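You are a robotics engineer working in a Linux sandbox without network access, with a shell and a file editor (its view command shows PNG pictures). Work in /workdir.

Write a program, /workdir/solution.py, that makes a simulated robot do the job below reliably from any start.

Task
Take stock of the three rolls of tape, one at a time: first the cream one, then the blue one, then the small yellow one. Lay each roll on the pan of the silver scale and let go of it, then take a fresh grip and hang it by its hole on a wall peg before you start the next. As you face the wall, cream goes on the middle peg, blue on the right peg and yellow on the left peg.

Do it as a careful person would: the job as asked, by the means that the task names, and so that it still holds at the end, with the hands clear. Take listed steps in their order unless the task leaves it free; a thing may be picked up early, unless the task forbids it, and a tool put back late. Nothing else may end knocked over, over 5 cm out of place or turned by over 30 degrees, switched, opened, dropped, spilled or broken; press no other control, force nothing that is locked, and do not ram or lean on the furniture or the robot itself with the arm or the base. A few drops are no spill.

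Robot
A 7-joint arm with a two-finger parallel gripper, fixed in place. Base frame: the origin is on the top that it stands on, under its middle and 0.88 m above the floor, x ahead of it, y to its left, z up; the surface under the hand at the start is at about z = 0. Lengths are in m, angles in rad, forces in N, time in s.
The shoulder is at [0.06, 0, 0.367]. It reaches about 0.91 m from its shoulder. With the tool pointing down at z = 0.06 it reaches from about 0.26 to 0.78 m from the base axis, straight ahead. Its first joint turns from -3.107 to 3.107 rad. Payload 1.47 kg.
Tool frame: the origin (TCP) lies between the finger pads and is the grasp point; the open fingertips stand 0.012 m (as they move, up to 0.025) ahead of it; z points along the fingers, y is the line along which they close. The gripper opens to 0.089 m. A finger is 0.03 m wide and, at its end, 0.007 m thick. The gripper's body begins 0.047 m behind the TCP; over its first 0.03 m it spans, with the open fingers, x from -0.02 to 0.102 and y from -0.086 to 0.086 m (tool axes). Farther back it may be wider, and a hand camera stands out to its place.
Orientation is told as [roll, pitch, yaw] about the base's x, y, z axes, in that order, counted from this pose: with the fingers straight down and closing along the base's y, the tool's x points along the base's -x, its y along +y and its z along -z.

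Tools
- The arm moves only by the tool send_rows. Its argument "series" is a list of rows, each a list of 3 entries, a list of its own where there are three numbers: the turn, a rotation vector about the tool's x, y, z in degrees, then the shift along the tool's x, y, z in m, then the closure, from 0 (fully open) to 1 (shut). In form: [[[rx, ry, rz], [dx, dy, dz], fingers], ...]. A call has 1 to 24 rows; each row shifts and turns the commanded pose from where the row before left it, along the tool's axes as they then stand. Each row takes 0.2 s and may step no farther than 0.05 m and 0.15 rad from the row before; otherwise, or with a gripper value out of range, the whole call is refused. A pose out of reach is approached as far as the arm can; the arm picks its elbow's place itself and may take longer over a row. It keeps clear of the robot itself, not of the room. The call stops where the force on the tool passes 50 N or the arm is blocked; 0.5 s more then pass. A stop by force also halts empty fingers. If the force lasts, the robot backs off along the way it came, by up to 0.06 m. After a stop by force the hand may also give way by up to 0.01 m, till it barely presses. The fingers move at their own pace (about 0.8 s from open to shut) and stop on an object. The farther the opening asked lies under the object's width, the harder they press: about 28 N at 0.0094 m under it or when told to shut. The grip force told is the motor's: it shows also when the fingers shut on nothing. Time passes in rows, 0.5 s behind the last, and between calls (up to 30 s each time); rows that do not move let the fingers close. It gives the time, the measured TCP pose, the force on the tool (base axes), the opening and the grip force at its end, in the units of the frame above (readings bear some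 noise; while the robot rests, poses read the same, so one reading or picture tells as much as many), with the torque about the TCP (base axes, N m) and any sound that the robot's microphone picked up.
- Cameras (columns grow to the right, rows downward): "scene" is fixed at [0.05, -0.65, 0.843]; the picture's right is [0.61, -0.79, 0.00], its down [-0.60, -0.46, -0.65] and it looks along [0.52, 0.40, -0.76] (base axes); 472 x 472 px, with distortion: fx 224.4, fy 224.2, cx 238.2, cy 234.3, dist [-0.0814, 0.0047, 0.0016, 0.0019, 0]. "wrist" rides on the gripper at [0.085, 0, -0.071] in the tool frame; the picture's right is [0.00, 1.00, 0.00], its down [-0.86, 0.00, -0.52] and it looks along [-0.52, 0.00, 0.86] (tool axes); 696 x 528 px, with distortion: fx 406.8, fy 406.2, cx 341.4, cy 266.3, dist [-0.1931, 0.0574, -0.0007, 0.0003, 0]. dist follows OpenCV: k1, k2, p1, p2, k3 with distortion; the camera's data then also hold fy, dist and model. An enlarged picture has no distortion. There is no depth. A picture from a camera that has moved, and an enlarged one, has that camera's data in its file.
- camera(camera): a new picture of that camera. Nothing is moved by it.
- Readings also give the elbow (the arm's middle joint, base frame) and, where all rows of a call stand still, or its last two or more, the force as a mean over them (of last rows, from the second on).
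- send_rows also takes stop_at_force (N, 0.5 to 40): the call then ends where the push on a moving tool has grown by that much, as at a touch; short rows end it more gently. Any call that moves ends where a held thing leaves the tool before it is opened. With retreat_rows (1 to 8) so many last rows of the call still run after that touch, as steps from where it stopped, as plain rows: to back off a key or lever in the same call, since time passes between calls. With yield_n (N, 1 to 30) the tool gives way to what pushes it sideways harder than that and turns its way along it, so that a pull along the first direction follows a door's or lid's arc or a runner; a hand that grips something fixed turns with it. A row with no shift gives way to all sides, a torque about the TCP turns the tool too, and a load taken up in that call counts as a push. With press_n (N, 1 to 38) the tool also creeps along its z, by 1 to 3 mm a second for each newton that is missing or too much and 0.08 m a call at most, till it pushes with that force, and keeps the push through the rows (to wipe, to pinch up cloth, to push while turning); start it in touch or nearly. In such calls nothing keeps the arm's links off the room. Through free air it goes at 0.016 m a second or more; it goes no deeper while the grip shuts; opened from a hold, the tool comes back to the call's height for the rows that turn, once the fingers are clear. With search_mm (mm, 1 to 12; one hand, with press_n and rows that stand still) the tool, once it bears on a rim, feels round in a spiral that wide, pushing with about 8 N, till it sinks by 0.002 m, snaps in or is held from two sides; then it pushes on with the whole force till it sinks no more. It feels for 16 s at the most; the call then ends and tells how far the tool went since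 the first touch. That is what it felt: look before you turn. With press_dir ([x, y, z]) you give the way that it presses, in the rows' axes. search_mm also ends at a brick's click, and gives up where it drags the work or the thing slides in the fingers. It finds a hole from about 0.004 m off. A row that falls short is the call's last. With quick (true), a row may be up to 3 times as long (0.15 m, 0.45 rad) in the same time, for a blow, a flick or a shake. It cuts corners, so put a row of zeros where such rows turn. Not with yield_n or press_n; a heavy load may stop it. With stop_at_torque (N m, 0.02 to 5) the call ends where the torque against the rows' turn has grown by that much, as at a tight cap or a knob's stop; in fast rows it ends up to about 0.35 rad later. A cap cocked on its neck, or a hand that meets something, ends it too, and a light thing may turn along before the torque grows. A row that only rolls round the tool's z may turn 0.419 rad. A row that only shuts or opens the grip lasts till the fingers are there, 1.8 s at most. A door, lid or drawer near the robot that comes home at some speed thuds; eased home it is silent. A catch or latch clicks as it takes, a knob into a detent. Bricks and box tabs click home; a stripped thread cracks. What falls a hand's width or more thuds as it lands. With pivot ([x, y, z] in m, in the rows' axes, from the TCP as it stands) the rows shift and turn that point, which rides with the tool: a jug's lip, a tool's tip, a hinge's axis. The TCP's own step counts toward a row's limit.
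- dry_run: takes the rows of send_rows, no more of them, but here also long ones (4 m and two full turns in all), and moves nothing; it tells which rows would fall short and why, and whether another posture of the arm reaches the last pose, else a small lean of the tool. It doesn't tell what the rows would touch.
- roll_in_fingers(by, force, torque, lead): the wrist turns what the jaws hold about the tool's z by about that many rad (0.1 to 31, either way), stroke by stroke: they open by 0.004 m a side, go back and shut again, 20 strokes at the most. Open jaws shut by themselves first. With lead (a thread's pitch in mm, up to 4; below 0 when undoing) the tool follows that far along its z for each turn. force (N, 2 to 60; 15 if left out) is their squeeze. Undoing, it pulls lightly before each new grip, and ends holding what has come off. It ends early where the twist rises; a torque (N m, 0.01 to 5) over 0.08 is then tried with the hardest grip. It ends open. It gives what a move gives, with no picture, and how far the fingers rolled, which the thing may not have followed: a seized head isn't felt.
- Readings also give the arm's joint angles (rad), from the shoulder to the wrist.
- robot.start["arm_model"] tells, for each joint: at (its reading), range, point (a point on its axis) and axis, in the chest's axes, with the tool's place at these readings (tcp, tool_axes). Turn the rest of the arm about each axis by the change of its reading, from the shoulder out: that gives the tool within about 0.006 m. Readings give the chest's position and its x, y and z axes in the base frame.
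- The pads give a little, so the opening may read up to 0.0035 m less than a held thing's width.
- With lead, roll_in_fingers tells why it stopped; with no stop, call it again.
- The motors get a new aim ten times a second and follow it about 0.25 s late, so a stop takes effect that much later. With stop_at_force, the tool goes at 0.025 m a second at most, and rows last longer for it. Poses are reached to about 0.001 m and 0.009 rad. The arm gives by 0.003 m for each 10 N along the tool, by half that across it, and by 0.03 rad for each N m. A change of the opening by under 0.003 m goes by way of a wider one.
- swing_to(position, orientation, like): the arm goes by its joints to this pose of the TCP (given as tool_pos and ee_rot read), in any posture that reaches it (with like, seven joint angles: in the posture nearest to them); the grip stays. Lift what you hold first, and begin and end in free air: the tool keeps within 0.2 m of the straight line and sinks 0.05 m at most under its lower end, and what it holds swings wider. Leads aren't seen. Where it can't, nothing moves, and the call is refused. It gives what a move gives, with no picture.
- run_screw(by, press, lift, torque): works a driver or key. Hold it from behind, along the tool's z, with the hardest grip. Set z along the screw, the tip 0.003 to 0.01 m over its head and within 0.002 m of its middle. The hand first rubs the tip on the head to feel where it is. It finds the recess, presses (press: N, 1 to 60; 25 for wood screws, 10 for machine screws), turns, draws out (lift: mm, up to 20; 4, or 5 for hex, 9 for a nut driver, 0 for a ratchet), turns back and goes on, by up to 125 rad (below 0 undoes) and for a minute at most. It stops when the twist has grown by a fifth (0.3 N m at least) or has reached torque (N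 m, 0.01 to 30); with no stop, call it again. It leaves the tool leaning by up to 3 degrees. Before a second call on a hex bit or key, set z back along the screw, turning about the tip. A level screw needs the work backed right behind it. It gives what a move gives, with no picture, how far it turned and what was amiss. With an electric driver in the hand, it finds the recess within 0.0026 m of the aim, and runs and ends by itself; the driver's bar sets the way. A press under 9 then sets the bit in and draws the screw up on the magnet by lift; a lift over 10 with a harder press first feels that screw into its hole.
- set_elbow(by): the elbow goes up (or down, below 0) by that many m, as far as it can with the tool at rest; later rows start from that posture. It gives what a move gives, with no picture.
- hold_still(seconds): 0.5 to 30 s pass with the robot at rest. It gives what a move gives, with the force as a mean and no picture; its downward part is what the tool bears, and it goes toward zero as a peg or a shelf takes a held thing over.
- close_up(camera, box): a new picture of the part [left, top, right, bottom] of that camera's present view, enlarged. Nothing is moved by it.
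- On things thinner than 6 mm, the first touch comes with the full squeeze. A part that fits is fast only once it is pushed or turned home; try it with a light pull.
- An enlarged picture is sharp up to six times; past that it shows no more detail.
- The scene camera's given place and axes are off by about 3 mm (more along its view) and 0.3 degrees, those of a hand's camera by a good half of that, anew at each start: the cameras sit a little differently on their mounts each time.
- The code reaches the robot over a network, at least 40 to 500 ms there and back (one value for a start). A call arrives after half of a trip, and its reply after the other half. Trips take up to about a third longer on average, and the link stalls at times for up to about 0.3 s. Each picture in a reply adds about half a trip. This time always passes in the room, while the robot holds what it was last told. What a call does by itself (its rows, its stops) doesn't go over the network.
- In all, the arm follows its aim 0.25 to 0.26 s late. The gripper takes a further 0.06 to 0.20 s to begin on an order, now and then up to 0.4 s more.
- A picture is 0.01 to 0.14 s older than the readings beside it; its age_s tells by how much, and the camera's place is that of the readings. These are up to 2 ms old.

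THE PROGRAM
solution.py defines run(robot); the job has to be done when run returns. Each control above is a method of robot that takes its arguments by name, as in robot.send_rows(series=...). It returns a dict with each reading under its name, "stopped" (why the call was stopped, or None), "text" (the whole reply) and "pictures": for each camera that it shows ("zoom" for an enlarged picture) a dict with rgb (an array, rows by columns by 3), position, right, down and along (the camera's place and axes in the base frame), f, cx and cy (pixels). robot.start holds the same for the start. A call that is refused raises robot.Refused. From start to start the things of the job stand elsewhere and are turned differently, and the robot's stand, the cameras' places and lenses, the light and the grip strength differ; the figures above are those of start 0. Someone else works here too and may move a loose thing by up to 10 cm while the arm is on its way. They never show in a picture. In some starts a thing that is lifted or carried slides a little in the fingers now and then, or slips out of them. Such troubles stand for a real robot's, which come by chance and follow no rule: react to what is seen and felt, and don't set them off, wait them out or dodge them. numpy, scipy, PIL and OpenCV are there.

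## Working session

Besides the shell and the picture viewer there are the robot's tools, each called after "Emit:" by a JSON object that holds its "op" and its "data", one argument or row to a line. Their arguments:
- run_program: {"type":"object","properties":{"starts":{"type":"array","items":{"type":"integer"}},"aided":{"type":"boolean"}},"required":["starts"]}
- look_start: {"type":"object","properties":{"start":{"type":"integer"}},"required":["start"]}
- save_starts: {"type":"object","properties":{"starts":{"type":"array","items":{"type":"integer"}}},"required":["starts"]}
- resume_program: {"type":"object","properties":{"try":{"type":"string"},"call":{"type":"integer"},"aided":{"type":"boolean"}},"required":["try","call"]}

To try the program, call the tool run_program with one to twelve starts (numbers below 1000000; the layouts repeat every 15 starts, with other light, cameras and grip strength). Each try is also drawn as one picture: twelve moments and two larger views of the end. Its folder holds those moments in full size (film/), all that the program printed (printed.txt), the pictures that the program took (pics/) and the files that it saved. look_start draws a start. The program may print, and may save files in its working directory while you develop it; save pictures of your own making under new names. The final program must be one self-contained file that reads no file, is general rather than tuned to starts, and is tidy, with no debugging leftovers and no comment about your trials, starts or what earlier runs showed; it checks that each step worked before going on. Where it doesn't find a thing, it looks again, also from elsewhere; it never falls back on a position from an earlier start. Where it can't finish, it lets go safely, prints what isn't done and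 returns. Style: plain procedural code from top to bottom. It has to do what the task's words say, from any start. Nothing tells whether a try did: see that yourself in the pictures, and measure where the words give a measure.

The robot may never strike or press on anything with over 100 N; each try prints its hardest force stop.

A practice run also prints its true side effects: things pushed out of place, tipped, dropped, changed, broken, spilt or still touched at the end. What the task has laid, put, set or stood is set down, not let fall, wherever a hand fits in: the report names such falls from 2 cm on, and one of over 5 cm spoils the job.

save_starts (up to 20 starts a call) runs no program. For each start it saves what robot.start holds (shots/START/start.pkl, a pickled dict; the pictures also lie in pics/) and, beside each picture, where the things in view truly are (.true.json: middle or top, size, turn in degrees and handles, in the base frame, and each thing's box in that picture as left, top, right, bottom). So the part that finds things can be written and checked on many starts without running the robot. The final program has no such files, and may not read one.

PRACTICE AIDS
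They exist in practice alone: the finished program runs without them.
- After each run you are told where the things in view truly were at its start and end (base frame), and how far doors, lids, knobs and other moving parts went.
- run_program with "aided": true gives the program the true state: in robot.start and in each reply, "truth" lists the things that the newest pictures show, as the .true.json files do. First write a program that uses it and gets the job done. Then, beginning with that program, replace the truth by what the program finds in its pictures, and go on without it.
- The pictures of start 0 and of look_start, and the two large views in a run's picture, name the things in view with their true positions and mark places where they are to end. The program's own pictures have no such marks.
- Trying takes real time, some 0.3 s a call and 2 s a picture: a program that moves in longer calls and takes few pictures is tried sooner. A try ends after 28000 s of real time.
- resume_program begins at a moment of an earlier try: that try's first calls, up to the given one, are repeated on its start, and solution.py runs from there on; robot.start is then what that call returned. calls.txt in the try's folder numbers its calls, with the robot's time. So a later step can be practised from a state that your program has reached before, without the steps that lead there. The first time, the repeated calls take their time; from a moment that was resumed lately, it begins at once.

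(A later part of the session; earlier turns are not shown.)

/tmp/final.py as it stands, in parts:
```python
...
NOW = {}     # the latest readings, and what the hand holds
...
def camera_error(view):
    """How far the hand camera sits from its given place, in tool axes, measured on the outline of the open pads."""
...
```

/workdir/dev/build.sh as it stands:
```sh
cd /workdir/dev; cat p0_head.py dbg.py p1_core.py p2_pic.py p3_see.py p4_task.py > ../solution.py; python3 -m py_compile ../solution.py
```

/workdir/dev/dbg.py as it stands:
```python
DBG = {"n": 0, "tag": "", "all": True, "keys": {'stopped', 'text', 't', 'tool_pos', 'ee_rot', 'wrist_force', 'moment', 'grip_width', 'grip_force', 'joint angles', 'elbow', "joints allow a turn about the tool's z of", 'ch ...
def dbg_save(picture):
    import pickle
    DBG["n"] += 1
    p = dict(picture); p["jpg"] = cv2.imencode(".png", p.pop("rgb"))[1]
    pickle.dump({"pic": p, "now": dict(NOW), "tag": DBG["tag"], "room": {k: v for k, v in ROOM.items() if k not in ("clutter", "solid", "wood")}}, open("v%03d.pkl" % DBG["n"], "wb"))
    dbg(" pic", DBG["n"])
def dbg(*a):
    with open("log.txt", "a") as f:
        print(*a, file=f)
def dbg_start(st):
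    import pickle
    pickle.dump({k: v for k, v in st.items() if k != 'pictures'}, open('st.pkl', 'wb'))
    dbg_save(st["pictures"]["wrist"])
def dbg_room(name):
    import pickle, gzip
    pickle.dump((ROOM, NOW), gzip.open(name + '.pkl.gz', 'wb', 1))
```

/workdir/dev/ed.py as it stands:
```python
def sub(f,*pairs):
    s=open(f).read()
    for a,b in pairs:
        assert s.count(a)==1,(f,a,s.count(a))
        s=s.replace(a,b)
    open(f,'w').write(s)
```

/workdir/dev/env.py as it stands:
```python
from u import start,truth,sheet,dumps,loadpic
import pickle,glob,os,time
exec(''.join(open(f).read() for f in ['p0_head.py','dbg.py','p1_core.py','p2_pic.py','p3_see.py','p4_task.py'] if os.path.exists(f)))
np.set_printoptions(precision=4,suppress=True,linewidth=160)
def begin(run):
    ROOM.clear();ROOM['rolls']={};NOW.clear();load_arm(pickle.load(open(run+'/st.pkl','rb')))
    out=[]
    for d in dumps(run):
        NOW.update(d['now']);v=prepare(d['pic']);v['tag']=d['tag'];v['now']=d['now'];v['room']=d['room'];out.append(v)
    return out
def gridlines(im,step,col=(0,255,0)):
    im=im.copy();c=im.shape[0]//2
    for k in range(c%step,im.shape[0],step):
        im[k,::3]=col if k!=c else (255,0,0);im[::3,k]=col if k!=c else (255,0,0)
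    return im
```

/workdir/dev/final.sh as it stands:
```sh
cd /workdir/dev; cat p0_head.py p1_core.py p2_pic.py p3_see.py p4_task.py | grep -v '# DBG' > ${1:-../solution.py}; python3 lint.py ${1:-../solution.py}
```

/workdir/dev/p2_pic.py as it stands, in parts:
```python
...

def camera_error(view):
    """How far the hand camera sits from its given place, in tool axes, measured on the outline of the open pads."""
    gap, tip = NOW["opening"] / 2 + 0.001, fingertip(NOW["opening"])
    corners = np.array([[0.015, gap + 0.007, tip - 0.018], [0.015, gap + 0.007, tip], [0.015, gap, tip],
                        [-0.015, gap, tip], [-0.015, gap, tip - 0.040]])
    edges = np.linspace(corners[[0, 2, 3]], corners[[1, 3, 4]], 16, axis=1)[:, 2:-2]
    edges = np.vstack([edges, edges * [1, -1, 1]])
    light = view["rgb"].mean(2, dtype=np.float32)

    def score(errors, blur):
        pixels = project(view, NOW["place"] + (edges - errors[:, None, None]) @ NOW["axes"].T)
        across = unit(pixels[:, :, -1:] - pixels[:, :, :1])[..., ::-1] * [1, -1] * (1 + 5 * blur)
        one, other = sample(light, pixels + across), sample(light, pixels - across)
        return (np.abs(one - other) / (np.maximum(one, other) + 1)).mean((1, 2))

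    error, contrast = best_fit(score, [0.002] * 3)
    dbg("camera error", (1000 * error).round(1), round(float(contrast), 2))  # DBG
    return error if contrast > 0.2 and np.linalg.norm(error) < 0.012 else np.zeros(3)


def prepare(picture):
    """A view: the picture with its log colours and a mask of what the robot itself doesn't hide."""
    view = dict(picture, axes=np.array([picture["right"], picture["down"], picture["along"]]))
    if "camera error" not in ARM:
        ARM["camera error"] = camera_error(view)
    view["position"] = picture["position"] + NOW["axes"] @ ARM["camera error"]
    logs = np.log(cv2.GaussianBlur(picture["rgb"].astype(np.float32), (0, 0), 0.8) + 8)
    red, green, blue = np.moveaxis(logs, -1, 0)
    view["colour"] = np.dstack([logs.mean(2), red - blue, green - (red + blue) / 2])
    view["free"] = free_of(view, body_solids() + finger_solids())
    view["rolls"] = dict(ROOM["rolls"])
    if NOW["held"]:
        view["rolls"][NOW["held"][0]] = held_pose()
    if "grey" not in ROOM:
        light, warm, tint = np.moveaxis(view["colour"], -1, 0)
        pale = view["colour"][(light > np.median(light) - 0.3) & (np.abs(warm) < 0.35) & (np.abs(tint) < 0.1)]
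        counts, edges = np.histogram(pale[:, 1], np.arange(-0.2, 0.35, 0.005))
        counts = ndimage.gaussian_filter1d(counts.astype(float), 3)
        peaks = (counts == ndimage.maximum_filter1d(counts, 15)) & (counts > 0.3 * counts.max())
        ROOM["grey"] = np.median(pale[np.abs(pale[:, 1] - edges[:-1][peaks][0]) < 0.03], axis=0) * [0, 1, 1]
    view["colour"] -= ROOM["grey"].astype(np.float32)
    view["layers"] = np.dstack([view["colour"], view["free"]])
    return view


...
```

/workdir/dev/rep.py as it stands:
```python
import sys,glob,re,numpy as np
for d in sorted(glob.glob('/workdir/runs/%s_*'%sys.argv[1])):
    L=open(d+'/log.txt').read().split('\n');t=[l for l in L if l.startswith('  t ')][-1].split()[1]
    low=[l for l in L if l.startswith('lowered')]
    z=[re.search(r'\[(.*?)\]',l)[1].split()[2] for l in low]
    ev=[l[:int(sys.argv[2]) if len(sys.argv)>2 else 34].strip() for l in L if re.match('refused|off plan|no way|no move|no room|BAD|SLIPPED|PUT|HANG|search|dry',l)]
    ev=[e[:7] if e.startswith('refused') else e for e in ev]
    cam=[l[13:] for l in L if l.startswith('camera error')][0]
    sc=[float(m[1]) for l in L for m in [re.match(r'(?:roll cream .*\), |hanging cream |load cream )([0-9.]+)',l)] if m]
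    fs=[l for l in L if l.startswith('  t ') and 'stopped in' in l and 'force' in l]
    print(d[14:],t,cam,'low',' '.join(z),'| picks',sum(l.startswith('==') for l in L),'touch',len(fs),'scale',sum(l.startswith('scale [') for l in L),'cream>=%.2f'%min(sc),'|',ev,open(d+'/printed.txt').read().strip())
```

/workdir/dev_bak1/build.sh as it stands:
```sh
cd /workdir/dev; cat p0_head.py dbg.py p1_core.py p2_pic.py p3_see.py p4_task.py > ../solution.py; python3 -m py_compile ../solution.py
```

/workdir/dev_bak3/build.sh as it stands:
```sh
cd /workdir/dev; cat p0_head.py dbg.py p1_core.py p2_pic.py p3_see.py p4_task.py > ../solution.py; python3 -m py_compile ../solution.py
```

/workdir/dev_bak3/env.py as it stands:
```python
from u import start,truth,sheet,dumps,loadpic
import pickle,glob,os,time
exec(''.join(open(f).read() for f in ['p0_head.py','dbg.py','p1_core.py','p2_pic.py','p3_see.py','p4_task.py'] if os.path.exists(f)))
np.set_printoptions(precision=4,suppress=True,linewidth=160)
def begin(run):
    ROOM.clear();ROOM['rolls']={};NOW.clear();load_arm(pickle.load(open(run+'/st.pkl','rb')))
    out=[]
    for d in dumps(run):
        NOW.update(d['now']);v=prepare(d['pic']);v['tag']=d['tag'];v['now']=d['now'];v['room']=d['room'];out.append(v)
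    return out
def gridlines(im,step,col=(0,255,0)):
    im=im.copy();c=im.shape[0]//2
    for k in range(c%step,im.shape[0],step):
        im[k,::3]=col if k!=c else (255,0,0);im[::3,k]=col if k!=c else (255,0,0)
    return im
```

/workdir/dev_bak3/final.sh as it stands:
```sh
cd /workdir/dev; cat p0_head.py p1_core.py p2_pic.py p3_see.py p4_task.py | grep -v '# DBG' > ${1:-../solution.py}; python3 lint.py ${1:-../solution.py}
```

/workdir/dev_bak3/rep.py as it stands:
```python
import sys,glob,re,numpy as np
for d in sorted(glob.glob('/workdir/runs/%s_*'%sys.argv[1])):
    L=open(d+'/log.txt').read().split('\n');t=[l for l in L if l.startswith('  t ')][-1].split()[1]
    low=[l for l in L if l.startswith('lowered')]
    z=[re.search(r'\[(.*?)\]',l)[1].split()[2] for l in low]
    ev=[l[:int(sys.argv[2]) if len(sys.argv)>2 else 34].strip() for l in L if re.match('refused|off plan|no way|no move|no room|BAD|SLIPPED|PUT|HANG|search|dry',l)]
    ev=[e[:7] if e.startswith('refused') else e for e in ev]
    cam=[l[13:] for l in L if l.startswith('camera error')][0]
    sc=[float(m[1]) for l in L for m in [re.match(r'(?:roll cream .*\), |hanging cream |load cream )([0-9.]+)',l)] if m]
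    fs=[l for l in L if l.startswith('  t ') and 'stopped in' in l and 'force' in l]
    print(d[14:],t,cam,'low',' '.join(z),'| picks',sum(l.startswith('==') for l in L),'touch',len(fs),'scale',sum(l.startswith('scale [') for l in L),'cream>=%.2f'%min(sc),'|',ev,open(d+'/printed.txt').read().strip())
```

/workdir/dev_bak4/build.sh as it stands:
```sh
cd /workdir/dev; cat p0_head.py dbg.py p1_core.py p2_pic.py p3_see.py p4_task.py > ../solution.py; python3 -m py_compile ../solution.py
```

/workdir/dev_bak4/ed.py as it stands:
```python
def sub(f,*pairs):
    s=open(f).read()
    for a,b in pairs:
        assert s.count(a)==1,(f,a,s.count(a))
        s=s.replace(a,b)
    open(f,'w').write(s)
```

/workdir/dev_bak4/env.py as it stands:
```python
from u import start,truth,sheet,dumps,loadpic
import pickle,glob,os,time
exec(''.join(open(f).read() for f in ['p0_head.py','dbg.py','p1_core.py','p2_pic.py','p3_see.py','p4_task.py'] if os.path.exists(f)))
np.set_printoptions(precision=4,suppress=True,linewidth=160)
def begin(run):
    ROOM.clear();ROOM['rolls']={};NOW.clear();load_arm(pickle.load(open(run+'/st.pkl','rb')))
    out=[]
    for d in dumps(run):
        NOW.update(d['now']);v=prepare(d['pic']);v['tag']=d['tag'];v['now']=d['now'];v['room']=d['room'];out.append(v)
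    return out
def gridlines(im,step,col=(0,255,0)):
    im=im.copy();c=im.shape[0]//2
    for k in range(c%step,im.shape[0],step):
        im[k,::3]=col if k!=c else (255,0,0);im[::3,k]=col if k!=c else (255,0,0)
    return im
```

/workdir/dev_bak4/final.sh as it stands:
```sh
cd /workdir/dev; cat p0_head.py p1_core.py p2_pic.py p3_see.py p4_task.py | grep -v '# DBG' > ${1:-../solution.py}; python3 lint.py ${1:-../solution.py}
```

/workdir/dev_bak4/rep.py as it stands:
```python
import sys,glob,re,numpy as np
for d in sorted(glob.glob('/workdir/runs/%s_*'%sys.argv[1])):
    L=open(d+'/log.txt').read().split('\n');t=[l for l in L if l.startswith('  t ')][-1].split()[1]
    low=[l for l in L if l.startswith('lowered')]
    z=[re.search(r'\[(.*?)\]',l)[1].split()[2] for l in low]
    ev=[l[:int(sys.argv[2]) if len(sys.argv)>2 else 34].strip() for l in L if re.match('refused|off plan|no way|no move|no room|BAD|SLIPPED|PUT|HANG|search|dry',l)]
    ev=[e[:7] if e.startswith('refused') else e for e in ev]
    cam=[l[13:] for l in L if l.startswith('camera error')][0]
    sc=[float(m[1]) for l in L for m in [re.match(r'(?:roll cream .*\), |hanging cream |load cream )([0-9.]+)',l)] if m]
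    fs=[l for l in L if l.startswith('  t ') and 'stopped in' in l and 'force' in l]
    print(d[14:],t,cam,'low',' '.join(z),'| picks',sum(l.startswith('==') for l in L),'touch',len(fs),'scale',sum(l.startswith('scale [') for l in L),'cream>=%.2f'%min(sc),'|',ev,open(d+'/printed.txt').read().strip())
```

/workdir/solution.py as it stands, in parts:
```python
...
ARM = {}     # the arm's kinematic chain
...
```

View /tmp/a.png

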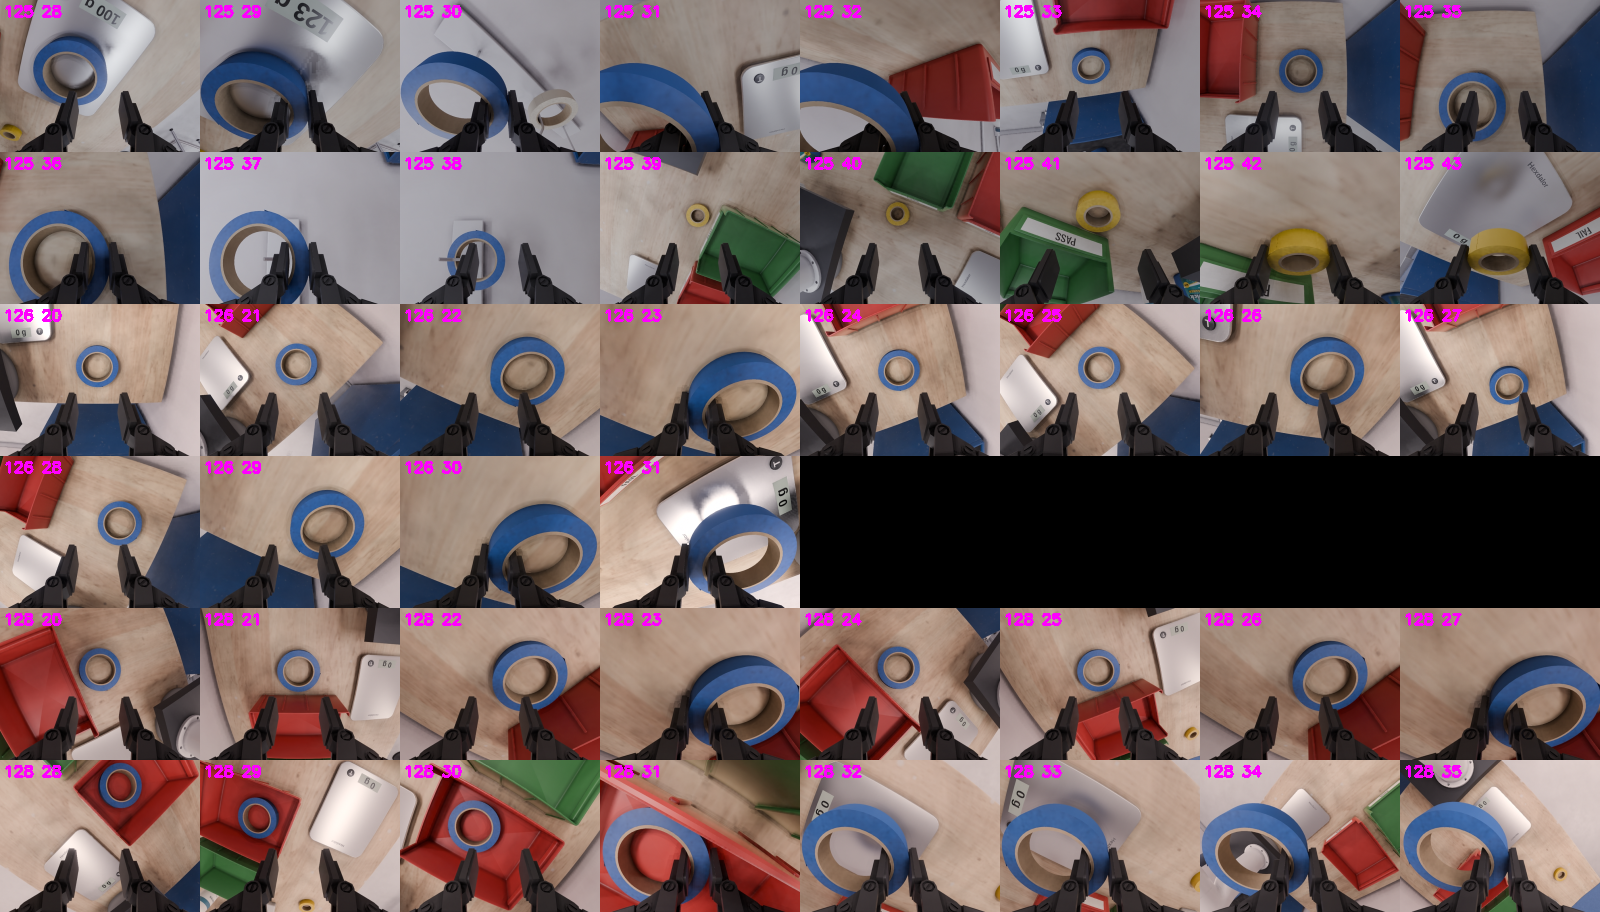

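View /tmp/b.png

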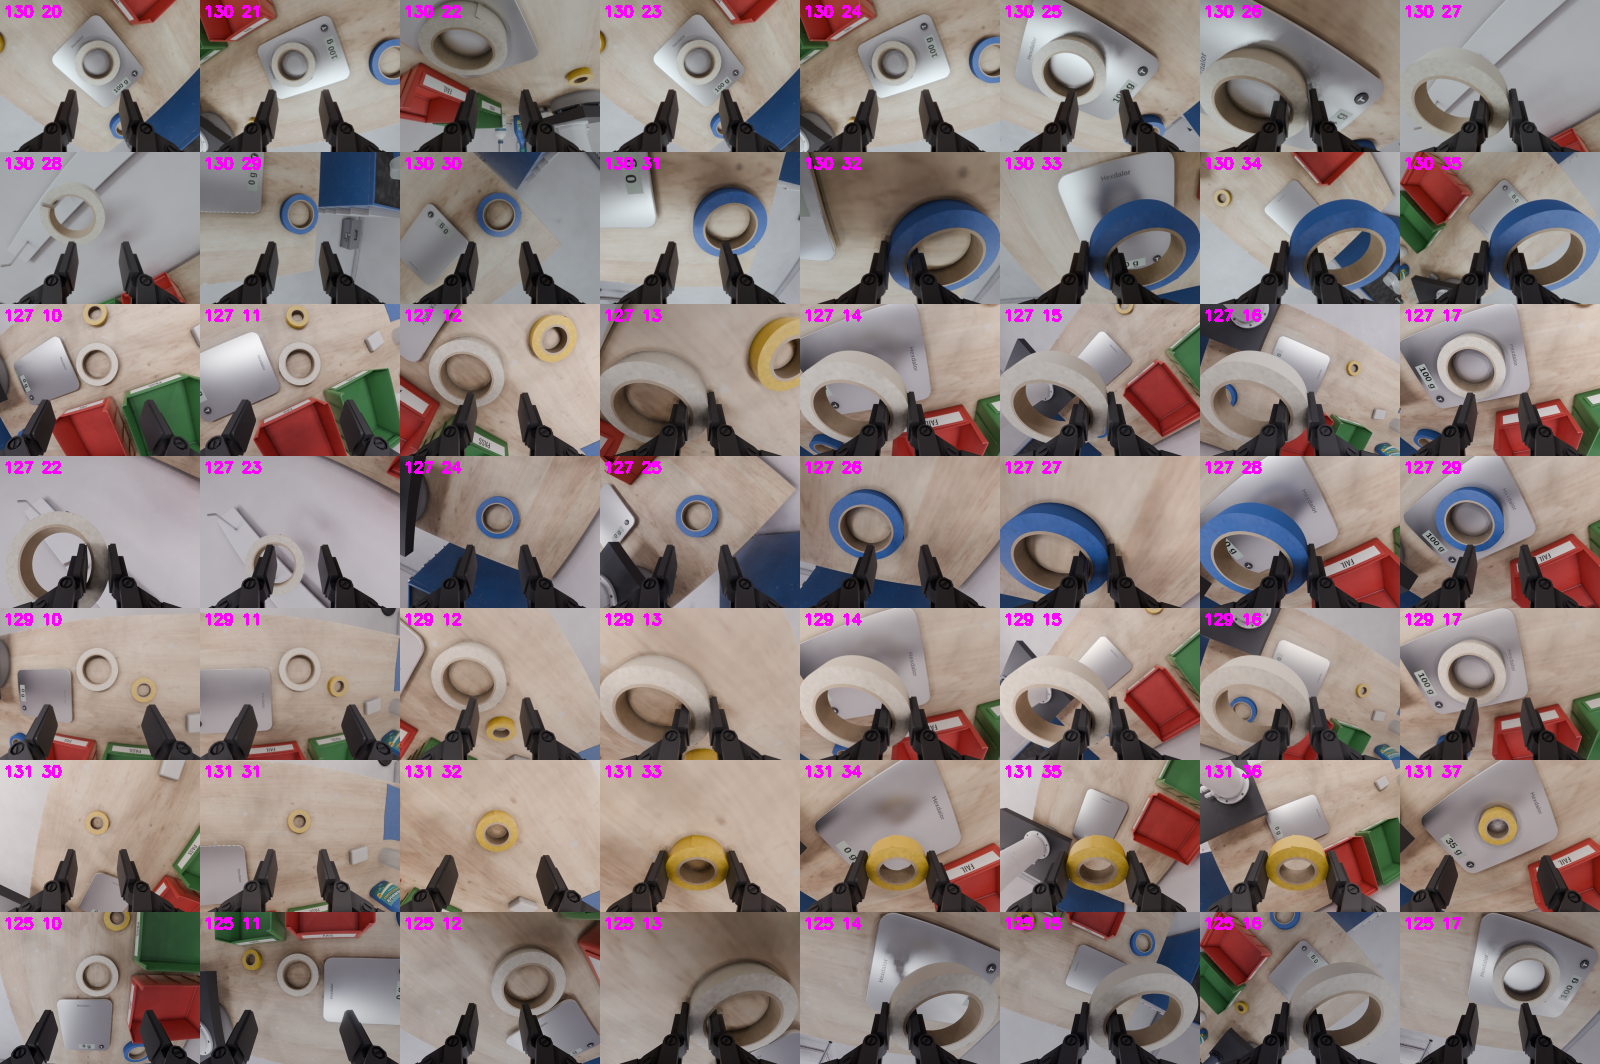

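```bash
cd /workdir; python3 - <<'E'
for run,a,b in (('019_start125',29,33),('019_start130',15,26),('019_start126',23,29),('019_start128',23,28)):
    calls=[l.split() for l in open('runs/%s/calls.txt'%run) if l.strip() and l.split()[0].isdigit()]
    n=0;out=[];last=0
    for c in calls:
        t=float(c[1])
        if c[3]=='camera':
            n+=1
            if a<=n<=b: out.append('\n  [pic %d call %s]'%(n,c[0]))
        elif a<=n<b: out.append('%s(%.1f)%s'%({'swing_to':'sw','send_rows':'rows','dry_run':'dry','hold_still':'hold'}[c[3]],t-last,' '.join(c[4:])))
        last=t
    print(run,' '.join(out))
E
python3 - <<'E'
import cv2,glob,numpy as np
ims=[]
for run,ks in (('019_start125',(30,31,32)),('019_start130',(16,19,22))):
    p=sorted(glob.glob('/workdir/runs/%s/pics/*wrist.png'%run))
    row=[]
    for k in ks:
        im=cv2.resize(cv2.imread(p[k]),(464,352),interpolation=cv2.INTER_AREA);cv2.putText(im,run[-3:]+' %d'%k,(3,20),0,.7,(255,0,255),2);row.append(im)
    ims.append(np.hstack(row))
cv2.imwrite('/tmp/a.png',np.vstack(ims))
E
```

```text
019_start125 
  [pic 29 call 116] rows(2.1) sw(2.2) sw(1.5) sw(2.0) dry(0.1) 
  [pic 30 call 122] rows(1.1) rows(2.7) rows(2.0) rows(1.7) rows(2.2) rows(1.9) rows(2.8) rows(0.9) sw(1.9) sw(1.4) sw(1.4) dry(0.1) 
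  [pic 31 call 135] rows(1.8) rows(3.2) rows(4.8) rows(2.1) sw(1.9) sw(1.2) dry(0.1) 
  [pic 32 call 143] rows(1.5) rows(3.1) rows(2.6) rows(1.2) rows(1.8) sw(1.9) sw(1.8) sw(1.8) sw(2.1) 
  [pic 33 call 153]
019_start130 
  [pic 15 call 53] sw(2.2) sw(1.8) sw(1.9) 
  [pic 16 call 57] sw(2.0) sw(1.8) 
  [pic 17 call 60] rows(1.4) sw(3.7) dry(0.3) 
  [pic 18 call 64] rows(1.2) rows(3.6) rows(1.7) 
  [pic 19 call 68] rows(1.7) rows(1.8) sw(2.1) sw(1.9) sw(2.0) 
  [pic 20 call 74] sw(1.9) sw(1.6) 
  [pic 21 call 77] rows(2.1) sw(3.7) sw(2.1) dry(0.3) 
  [pic 22 call 82] sw(2.4) sw(2.2) sw(2.1) 
  [pic 23 call 86] sw(1.9) sw(1.9) 
  [pic 24 call 89] rows(2.3) sw(3.4) dry(0.4) 
  [pic 25 call 93] rows(1.3) rows(3.6) rows(1.6) 
  [pic 26 call 97]
019_start126 
  [pic 23 call 96] rows(2.0) sw(2.2) sw(1.2) rows(1.4) sw(1.2) 
  [pic 24 call 102] sw(1.3) sw(1.2) 
  [pic 25 call 105] rows(1.7) sw(1.9) sw(1.3) dry(0.1) 
  [pic 26 call 110] rows(1.0) rows(3.0) rows(1.4) sw(1.5) 
  [pic 27 call 115] sw(1.3) sw(1.3) 
  [pic 28 call 118] rows(1.6) sw(1.8) sw(1.3) dry(0.2) 
  [pic 29 call 123]
019_start128 
  [pic 23 call 105] rows(2.3) rows(1.4) sw(1.6) sw(1.3) 
  [pic 24 call 110] sw(1.3) 
  [pic 25 call 112] rows(1.8) sw(1.7) sw(1.2) dry(0.1) 
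  [pic 26 call 117] rows(0.9) rows(3.4) rows(1.2) 
  [pic 27 call 121] rows(2.2) sw(2.0) sw(1.9) rows(2.2) sw(1.6) sw(1.7) 
  [pic 28 call 128]
```

View /tmp/a.png

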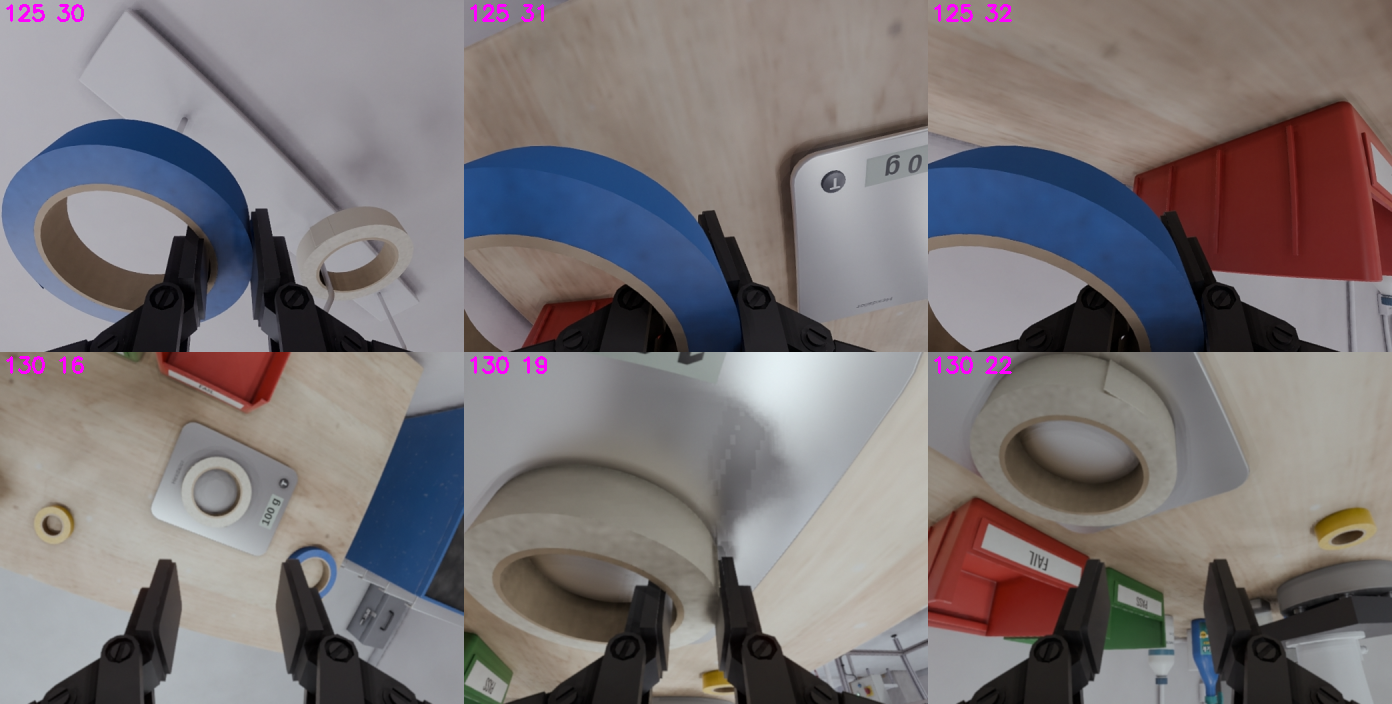

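```bash
cd /workdir/dev; cp ../solution.py /workdir/solution_clean_019.py; sh build.sh
```

```text
(no output)
```

Emit:
{"op": "run_program", "data": {
  "starts": [125,130],
  "aided": true
}}

```text
start 125: the program ran to its end; ended at 306 s after 215 calls; force stops 0; side effects: none; picture: runs/020_start125/film.png
truly, at the start (base frame, m): masking tape middle [0.379, 0.2, 0.013], turned 90.0 degrees; parts scale pan top [0.541, 0.16, 0.018], turned 90.0 degrees; middle wall peg top [0.45, 0.53, 0.443], turned 0.0 degrees; masking tape middle [0.686, 0.36, 0.013], turned 161.0 degrees; right wall peg top [0.65, 0.53, 0.443], turned 0.0 degrees; insulating tape middle [0.231, 0.248, 0.01], turned 86.0 degrees; left wall peg top [0.25, 0.53, 0.443], turned 0.0 degrees
truly, at the end (base frame, m): masking tape middle [0.45, 0.515, 0.406], turned 175.0 degrees; parts scale pan top [0.541, 0.16, 0.018], turned 90.0 degrees; middle wall peg top [0.45, 0.53, 0.443], turned 0.0 degrees; masking tape middle [0.65, 0.514, 0.405], turned -105.0 degrees; right wall peg top [0.65, 0.53, 0.443], turned 0.0 degrees; insulating tape middle [0.25, 0.517, 0.427], turned 180.0 degrees; left wall peg top [0.25, 0.53, 0.443], turned 0.0 degrees; red reject bin middle [0.459, 0.415, 0.05], turned 0.0 degrees; green pass bin middle [0.259, 0.415, 0.05], turned 0.0 degrees
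truly, parts that move: right side bench drawer slides from 0 (shut) to 465 (open) mm: 0 at the start, 0 to 0 on the way, 0 at the end; parts scale tare button slides from 0 (shut) to 2 (open) mm: -0 at the start, -0 to -0 on the way, -0 at the end

start 130: the program ran to its end; ended at 321 s after 188 calls; force stops 0; side effects: none; picture: runs/020_start130/film.png
truly, at the start (base frame, m): masking tape middle [0.342, -0.108, 0.013], turned -57.0 degrees; parts scale pan top [0.46, -0.233, 0.018], turned 45.0 degrees; middle wall peg top [0.693, 0.056, 0.443], turned -45.0 degrees; masking tape middle [0.568, -0.46, 0.013], turned 8.0 degrees; right wall peg top [0.834, -0.085, 0.443], turned -45.0 degrees; insulating tape middle [0.183, -0.18, 0.01], turned -84.0 degrees; left wall peg top [0.552, 0.198, 0.443], turned -45.0 degrees
truly, at the end (base frame, m): masking tape middle [0.678, 0.042, 0.406], turned -43.0 degrees; parts scale pan top [0.46, -0.233, 0.018], turned 45.0 degrees; middle wall peg top [0.693, 0.056, 0.443], turned -45.0 degrees; masking tape middle [0.821, -0.099, 0.405], turned -45.0 degrees; right wall peg top [0.834, -0.085, 0.443], turned -45.0 degrees; insulating tape middle [0.546, 0.193, 0.427], turned -50.0 degrees; left wall peg top [0.552, 0.198, 0.443], turned -45.0 degrees
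truly, parts that move: spray bottle trigger turns from 0 (shut) to 20 (open) degrees: -0 at the start, -0 to -0 on the way, -0 at the end; parts scale tare button slides from 0 (shut) to 2 (open) mm: -0 at the start, -0 to -0 on the way, -0 at the end
```

```bash
cd /workdir/dev; sh final.sh; python3 rep.py 020 60; grep -A22 '== blue weighed' ../runs/020_start125/log.txt | cut -c1-190 | tail -n +1 | head -60; grep -v '^  t ' ../runs/020_start130/log.txt | grep -A32 '== cream weighed' | cut -c1-170 | head -40
```

```text
unused top: []
1481 lines
020_start125 305.3 [ 3.7 -1.4  0.2] 0.44 low 0.3 2.1 1.1 0.9 3. 5.3 | picks 7 touch 6 scale 2 cream>=0.52 | ['SLIPPED yellow [0.235 0.248 0.1  ]'] 
020_start130 320.8 [ 4.7 -2.9 -2.4] 0.3 low 5.6 -0.2 4.4 -1.5 1.6 -4.5 | picks 6 touch 6 scale 1 cream>=0.49 | [] 
== blue weighed
  t 152.1 [0.5639, 0.1984, 0.1349] 0.0448 [0.4, 1.0, -0.1]  ['mean force']
  t 155.0 [0.5851, 0.1762, 0.1213] 0.0448 [0.5, -0.6, 1.1]  
move 0 of 96 cost 2.12 [0.07, 0.7, 0.1, 1.69, 0.5, 1.01, 0.88] room 0.053
 pic 29
roll blue (array([0.5409, 0.1603, 0.0305]), array([0., 0., 1.]), 0.78)
grip blue [0.585 0.176 0.051] [0.003 0.045 0.022] [-0.5   0.   -0.87] shift [-0.0008 -0.0001  0.    ]
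  t 156.2 [0.5839, 0.1762, 0.1211] 0.0448 [0.0, -0.3, -0.1]  
  t 159.8 [0.5861, 0.1754, 0.0524] 0.0448 [0.6, 0.4, 0.5]  
  t 161.2 [0.5862, 0.1753, 0.0524] 0.021 [0.0, -0.5, -0.3]  ['mean force']
 pic 30
load blue 0.74 1 shift [ 3.  -2.3 -0.8] axis [-0.506 -0.004 -0.862] [-0.5    0.    -0.866] 0.021
  t 163.4 [0.5828, 0.1748, 0.1391] 0.021 [0.2, 0.2, 0.0]  
  t 165.7 [0.6946, 0.1635, 0.1532] 0.021 [0.4, -0.1, -1.1]  
  t 167.2 [0.7676, 0.2332, 0.245] 0.021 [0.1, 0.1, -0.8]  
  t 169.4 [0.7499, 0.3249, 0.3338] 0.021 [1.1, -0.7, -1.3]  
  t 170.8 [0.6445, 0.4074, 0.4043] 0.021 [-0.1, -0.2, -0.9]  
move 0 of 8 cost 1.43 [0.2, 0.76, 0.2, 1.7, -0.87, -0.98, -1.17] room 0.046
 pic 31
load blue 0.70 1 shift [-2.6  2.   2.4] axis [-0.486 -0.005 -0.874] [-0.506 -0.004 -0.862] 0.021
hang blue axis [-0.02 -1.   -0.  ] tool x [-0.86  0.51 -0.01] z [ 0.51  0.86 -0.  ]
  t 172.2 [0.641, 0.4066, 0.4023] 0.021 [0.2, -0.1, -0.7]  
  t 175.1 [0.6421, 0.4605, 0.4024] 0.021 [0.2, -0.8, -1.4]  
== cream weighed
move 0 of 96 cost 2.02 [-0.49, 0.4, -0.2, 2.16, 0.32, 0.83, 0.39] room 0.052
 pic 17
roll cream (array([ 0.4588, -0.2407,  0.0305]), array([0., 0., 1.]), 0.5)
grip cream [ 0.416 -0.257  0.05 ] [ 0.001 -0.045  0.02 ] [-0.26  0.   -0.97] shift [-0.0006 -0.0026  0.    ]
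 pic 18
load cream 0.64 1 shift [ 6.1 -3.1 -5.1] axis [-0.258  0.015 -0.966] [-0.259  0.    -0.966] 0.0208
move 0 of 8 cost 1.71 [-0.3, 0.27, -0.26, 2.05, 1.6, 1.62, -0.75] room 0.045
 pic 19
load cream 0.68 1 shift [ 0.7 -0.5  1.1] axis [-0.259  0.017 -0.966] [-0.258  0.015 -0.966] 0.0208
hang cream axis [-0.71 -0.71 -0.  ] tool x [ 0.87 -0.5  -0.  ] z [ 0.5   0.87 -0.02]
lowered [ 0.6  0.2 -0.2] stopped in row 13: the force on the tool
 pic 20
hanging cream 0.57 [ 0.0025  0.0659 -0.0345] [-0.7  -0.71 -0.  ]
roll cream (array([0.6812, 0.037 , 0.4103]), array([-0.7 , -0.71, -0.  ]), 0.57)
== blue 
 pic 21
 pic 22
scale there? 1.58 1.61
flat 0.70 leaning 0.71 [ 0.0018 -0.0002 -0.001 ] [-0.12 -0.03  0.99]
roll blue (array([ 0.5684, -0.4556,  0.0125]), array([0., 0., 1.]), 0.7)
move 0 of 96 cost 0.22 [-0.66, 0.86, -0.08, 1.45, 0.08, 0.83, -1.56] room 0.040
 pic 23
roll blue (array([ 0.5707, -0.4563,  0.0125]), array([0., 0., 1.]), 0.64)
grip blue [ 0.539 -0.424  0.029] [0.    0.045 0.016] [ 0.  0. -1.] shift [ 0.0023 -0.0006  0.    ]
 pic 24
load blue 0.72 1 shift [ 4.7 -0.9 -3.6] axis [ 0.005 -0.009 -1.   ] [ 0.  0. -1.] 0.0206
move 0 of 8 cost 0.56 [-0.65, 0.33, 0.03, 2.32, -0.03, 0.5, -2.7] room 0.052
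 pic 25
load blue 0.74 1 shift [-0.5 -0.2 -0.2] axis [ 0.003 -0.006 -1.   ] [ 0.005 -0.009 -1.   ] 0.0206
scale there? 0.90 1.06
lowered [-0.7 -0.1  4.4] stopped in row 6: the force on the tool 
 pic 26
```

```bash
cd /workdir/dev; cat u.py | head -30; cat > t32.py <<'E'
from env import *
import re
def dbg(*a): OUT.append(a)
OUT=[]
for run in sorted(glob.glob('../runs/01[5678]_*')+glob.glob('../runs/020_*')):
    D=[]
    for k in range(1,5):
        d=pickle.load(open(run+'/v%03d.pkl'%k,'rb'));p=d['pic'];p['rgb']=cv2.imdecode(p.pop('jpg'),1);D.append(d)
    res=[]
    for d in D:
        NOW.update(d['now']);v=dict(d['pic'],axes=np.array([d['pic']['right'],d['pic']['down'],d['pic']['along']]))
        camera_error(v);res.append(OUT[-1][1:])
    v['rgb']=np.mean([d['pic']['rgb'] for d in D],0);camera_error(v);pool=OUT[-1][1:]
    L=open(run+'/log.txt').read()
    sh=np.array([[float(x) for x in m.split()] for m in re.findall(r'\ngrip (?:cream|blue) [^\n]*\n(?:  t[^\n]*\n| pic[^\n]*\n)*load \w+ [\d.]+ \d shift \[(.*?)\]',L)])
    print(run[8:],'first',*res[0],'pool',*pool,'spread %.1f'%np.linalg.norm(np.array([r[0] for r in res[1:]])-pool[0],axis=1).max(),'load',np.median(sh,0).round(1) if len(sh) else '')
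E
python3 t32.py
```

```text
import numpy as np, pickle, json, glob, cv2
from PIL import Image
def loadpic(path):
    path=path.replace('.png','').replace('.json','')
    d=json.load(open(path+'.json'))
    p={k:(np.array(v,float) if isinstance(v,list) else v) for k,v in d.items()}
    p['rgb']=np.array(Image.open(path+'.png').convert('RGB'))
    return p
def start(s): return pickle.load(open(f'/workdir/shots/{s}/start.pkl','rb'))
def truth(s):
    seen={}
    for c in ['scene','wrist']:
      for t in json.load(open(f'/workdir/shots/{s}/pics/000_{c}.true.json'))['things']:
        seen[(t['name'],tuple(t.get('centre',t.get('top'))))]=t
    return list(seen.values())
def KD(p):
    return np.array([[p['f'],0,p['cx']],[0,p.get('fy',p['f']),p['cy']],[0,0,1.]]),np.array(p.get('dist',np.zeros(5)),float)
def axes(p): return np.array([p['right'],p['down'],p['along']])
def proj(p,X):
    X=np.asarray(X,float).reshape(-1,3); c=(X-p['position'])@axes(p).T
    K,D=KD(p)
    return cv2.projectPoints(c,np.zeros(3),np.zeros(3),K,D)[0].reshape(-1,2)
def rays(p,uv):
    K,D=KD(p)
    n=cv2.undistortPointsIter(np.asarray(uv,float).reshape(-1,1,2),K,D,None,None,(3,50,1e-9)).reshape(-1,2)
    return np.c_[n,np.ones(len(n))]@axes(p)
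def onz(p,uv,z):
    d=rays(p,uv); return p['position']+d*((z-p['position'][2])/d[:,2])[:,None]
def ortho(p,z,x0,x1,y0,y1,res):
    xs=np.arange(x0,x1,res); ys=np.arange(y1,y0,-res)Traceback (most recent call last):
  File "/workdir/dev/t32.py", line 12, in <module>
    camera_error(v);res.append(OUT[-1][1:])
                               ~~~^^^^
IndexError: list index out of range
```

```bash
cd /workdir/dev; sed -i 's/^def dbg(\*a): OUT.append(a)/import env; env.dbg=lambda *a: OUT.append(a)/' t32.py; python3 t32.py
```

```text
015_start100 first [-1.2 -1.7  1.4] 0.4 pool [ 0.1 -1.7  2.4] 0.5 spread 2.0 load [ 0.2  0.2 -1.8]
015_start101 first [-0.6  0.4  1.6] 0.54 pool [-1.   0.2  1.6] 0.54 spread 1.6 load [ 0.6 -1.5 -0.8]
015_start102 first [1.3 0.7 1.3] 0.5 pool [1.1 1.  1.1] 0.52 spread 1.5 load [-1.5  0.2 -0.4]
015_start103 first [0.4 1.1 1.7] 0.55 pool [-0.2  1.6  2.1] 0.52 spread 1.0 load [ 1.5 -0.2  1.3]
015_start104 first [0.6 1.4 1. ] 0.54 pool [-0.5  2.2  0.8] 0.52 spread 0.6 load [ 1.6 -0.1 -0.5]
015_start105 first [ 3.3  2.4 -1.6] 0.47 pool [ 2.1  2.7 -2.1] 0.44 spread 6.8 load [ 1.6  0.7 -1.2]
015_start106 first [0.2 2.3 3.6] 0.37 pool [-0.4  1.7  2.8] 0.54 spread 0.8 load 
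015_start107 first [ 2.5  1.4 -1.3] 0.54 pool [ 3.4  0.7 -1.1] 0.56 spread 1.4 load 
015_start108 first [ 2.   0.6 -2.3] 0.53 pool [ 1.6  1.3 -2.6] 0.54 spread 0.6 load [ 1.3 -0.  -0.1]
015_start109 first [ 1.1  0.6 -1.2] 0.41 pool [ 1.   0.6 -1.6] 0.55 spread 1.4 load [ 0.5 -0.6 -0.6]
015_start110 first [-0.2  0.6  2.4] 0.54 pool [-0.1  0.7  2.7] 0.52 spread 1.0 load [ 0.3 -0.7  0.2]
015_start111 first [ 0.4 -1.9  1.6] 0.55 pool [ 0.2 -2.1  1.6] 0.5 spread 1.5 load [ 0.7 -0.2  0.1]
016_start106 first [0.4 2.6 3.2] 0.36 pool [-0.5  1.2  2.6] 0.53 spread 1.0 load [0.8 0.  0.5]
016_start107 first [ 2.5  1.4 -1.5] 0.55 pool [ 3.4  0.7 -1.4] 0.58 spread 1.1 load [-0.6 -1.4 -0.3]
016_start112 first [ 1.2  0.4 -0.8] 0.52 pool [ 0.5  1.9 -0.7] 0.51 spread 2.0 load [ 0.6  0.  -0.4]
016_start113 first [ 4.   0.3 -2.5] 0.58 pool [ 3.1  1.7 -2.7] 0.55 spread 1.4 load [ 1.3 -0.2  0. ]
016_start114 first [-0.7  2.4 -0.3] 0.59 pool [-0.9  1.8  0.4] 0.52 spread 1.2 load [0.  0.  0.4]
016_start115 first [-1.3  0.1  2.7] 0.45 pool [-1.9 -0.2  2.9] 0.54 spread 0.8 load [ 1.   0.  -0.2]
016_start116 first [ 0.6 -1.7 -0.7] 0.57 pool [ 0.3 -1.2 -0.8] 0.55 spread 0.8 load [ 0.3 -0.6  0.4]
016_start117 first [-0.7 -1.   1.6] 0.51 pool [-1.7  0.2  1.4] 0.5 spread 1.4 load [ 0.  -0.4 -0.2]
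016_start118 first [ 0.  -1.9  1.9] 0.57 pool [-0.5 -1.5  1.2] 0.49 spread 0.4 load [ 1.6 -1.6 -0.6]
016_start119 first [2.9 0.2 0.4] 0.56 pool [2.4 1.1 0.2] 0.56 spread 1.0 load [ 0.8 -0.2 -0.1]
016_start120 first [0.  1.7 0.6] 0.54 pool [-1.   2.2  0.4] 0.46 spread 6.2 load [0.8 0.8 0.4]
016_start121 first [1.2 0.2 2.3] 0.5 pool [ 0.8 -0.   1.9] 0.47 spread 0.9 load [ 0.1  0.5 -1.1]
017_start41 first [ 2.2  0.5 -1.8] 0.56 pool [ 1.9  1.5 -2. ] 0.55 spread 0.9 load [ 1.7 -0.4  0.2]
017_start42 first [0.2 0.1 1.7] 0.52 pool [-1.2  0.5  1.6] 0.51 spread 1.8 load [ 1.   0.1 -0.1]
017_start43 first [-2.7  0.2  3.9] 0.39 pool [-3.3 -0.   4.1] 0.45 spread 1.3 load [ 0.8  1.  -1.8]
017_start44 first [ 1.3 -1.7 -2.3] 0.54 pool [ 2.1 -1.8 -2.9] 0.53 spread 1.5 load [ 0.1  0.  -0.4]
017_start45 first [ 2.4  2.2 -0.2] 0.58 pool [ 1.5  2.  -0.7] 0.51 spread 0.5 load [ 0.2  0.6 -0.6]
017_start46 first [ 2.4 -0.9  0.6] 0.55 pool [ 1.5 -1.1  0.8] 0.51 spread 1.2 load [ 1.  -0.4  0.4]
017_start47 first [ 0.9 -0.4 -0.1] 0.55 pool [0.8 0.  0.4] 0.46 spread 1.0 load [ 0.6 -0.2  0.4]
017_start50 first [-2.4 -0.1  1.2] 0.54 pool [-1.9 -0.8  2.1] 0.43 spread 1.7 load [-0.8  0.6  0.2]
018_start41 first [ 2.2  0.5 -1.8] 0.56 pool [ 1.9  1.4 -1.9] 0.55 spread 0.7 load [1.1 0.1 0.2]
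018_start45 first [ 2.4  2.2 -0.2] 0.58 pool [ 1.5  1.3 -0.9] 0.5 spread 1.1 load [ 0.6  0.6 -0.2]
018_start47 first [ 0.7 -0.2  0.6] 0.42 pool [ 0.9 -0.1  0.3] 0.46 spread 0.7 load [ 0.3 -0.6 -0.6]
018_start50 first [-2.4 -0.1  1.1] 0.54 pool [-1.9 -0.6  1.9] 0.51 spread 1.6 load [-0.1  0.2 -0.1]
020_start125 first [ 3.7 -1.4  0.2] 0.44 pool [ 2.7 -1.  -0.2] 0.51 spread 1.0 load [ 1.  -0.   0.4]
020_start130 first [ 4.7 -2.8 -2.3] 0.3 pool [0.1 0.4 1.4] 0.41 spread 0.4 load [ 5.4 -2.  -4.4]
```

```bash
cd /workdir/dev; cat > e_.py <<'E'
from ed import sub
sub('p2_pic.py',
('''def camera_error(view):
    """How far the hand camera sits from its given place, in tool axes, measured on the outline of the open pads."""
''','''def camera_error(view, pictures):
    """How far the hand camera sits from its given place, in tool axes, by the open pads' outline in the pictures."""
'''),
('''    light = view["rgb"].mean(2, dtype=np.float32)
''','''    light = np.mean(pictures, axis=(0, 3), dtype=np.float32)
'''),
('''contrast > 0.2 and np.linalg.norm(error) < 0.012''','''contrast > 0.33 and np.linalg.norm(error) < 0.012'''),
('''    if "camera error" not in ARM:
        ARM["camera error"] = camera_error(view)
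''','''    first_pictures = ARM.setdefault("first pictures", [])
    if len(first_pictures) < 4:
        first_pictures.append(picture["rgb"])
        ARM["camera error"] = camera_error(view, first_pictures)
'''))
E
python3 e_.py; rm e_.py; cat > t33.py <<'E'
from env import *
import env
OUT=[];env.dbg=lambda *a: OUT.append(a)
for run in ('020_start130','015_start105','016_start120'):
    OUT.clear();begin('../runs/'+run);print(run,[o[1:] for o in OUT if o[0]=='camera error'],(1000*ARM['camera error']).round(1))
E
python3 t33.py; sh final.sh; grep -n -i 'dbg\|truth\|pickle\|open(' ../solution.py; python3 -m py_compile ../solution.py && echo ok; diff ../solution.py ../solution_clean_019.py
```

```text
020_start130 [(array([ 4.7, -2.9, -2.4]), 0.3), (array([ 4.5, -1.1, -0.7]), 0.23), (array([0.1, 0.7, 1. ]), 0.38), (array([0.1, 0.4, 1.3]), 0.4)] [0.1 0.4 1.3]
015_start105 [(array([ 3.3,  2.4, -1.6]), 0.47), (array([ 2.6,  1.8, -1.7]), 0.5), (array([ 2.7,  2.4, -1.2]), 0.44), (array([ 2.1,  2.7, -2.3]), 0.45)] [ 2.1  2.7 -2.3]
016_start120 [(array([0. , 1.7, 0.7]), 0.54), (array([-0.1,  1.8,  0.7]), 0.42), (array([-0.8,  2. ,  0.3]), 0.44), (array([-1. ,  2.2,  0.4]), 0.46)] [-1.   2.2  0.4]
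unused top: []
1483 lines
ok
496,497c496,497
< def camera_error(view, pictures):
<     """How far the hand camera sits from its given place, in tool axes, by the open pads' outline in the pictures."""
---
> def camera_error(view):
>     """How far the hand camera sits from its given place, in tool axes, measured on the outline of the open pads."""
503c503
<     light = np.mean(pictures, axis=(0, 3), dtype=np.float32)
---
>     light = view["rgb"].mean(2, dtype=np.float32)
512c512
<     return error if contrast > 0.33 and np.linalg.norm(error) < 0.012 else np.zeros(3)
---
>     return error if contrast > 0.2 and np.linalg.norm(error) < 0.012 else np.zeros(3)
518,521c518,519
<     first_pictures = ARM.setdefault("first pictures", [])
<     if len(first_pictures) < 4:
<         first_pictures.append(picture["rgb"])
<         ARM["camera error"] = camera_error(view, first_pictures)
---
>     if "camera error" not in ARM:
>         ARM["camera error"] = camera_error(view)
```

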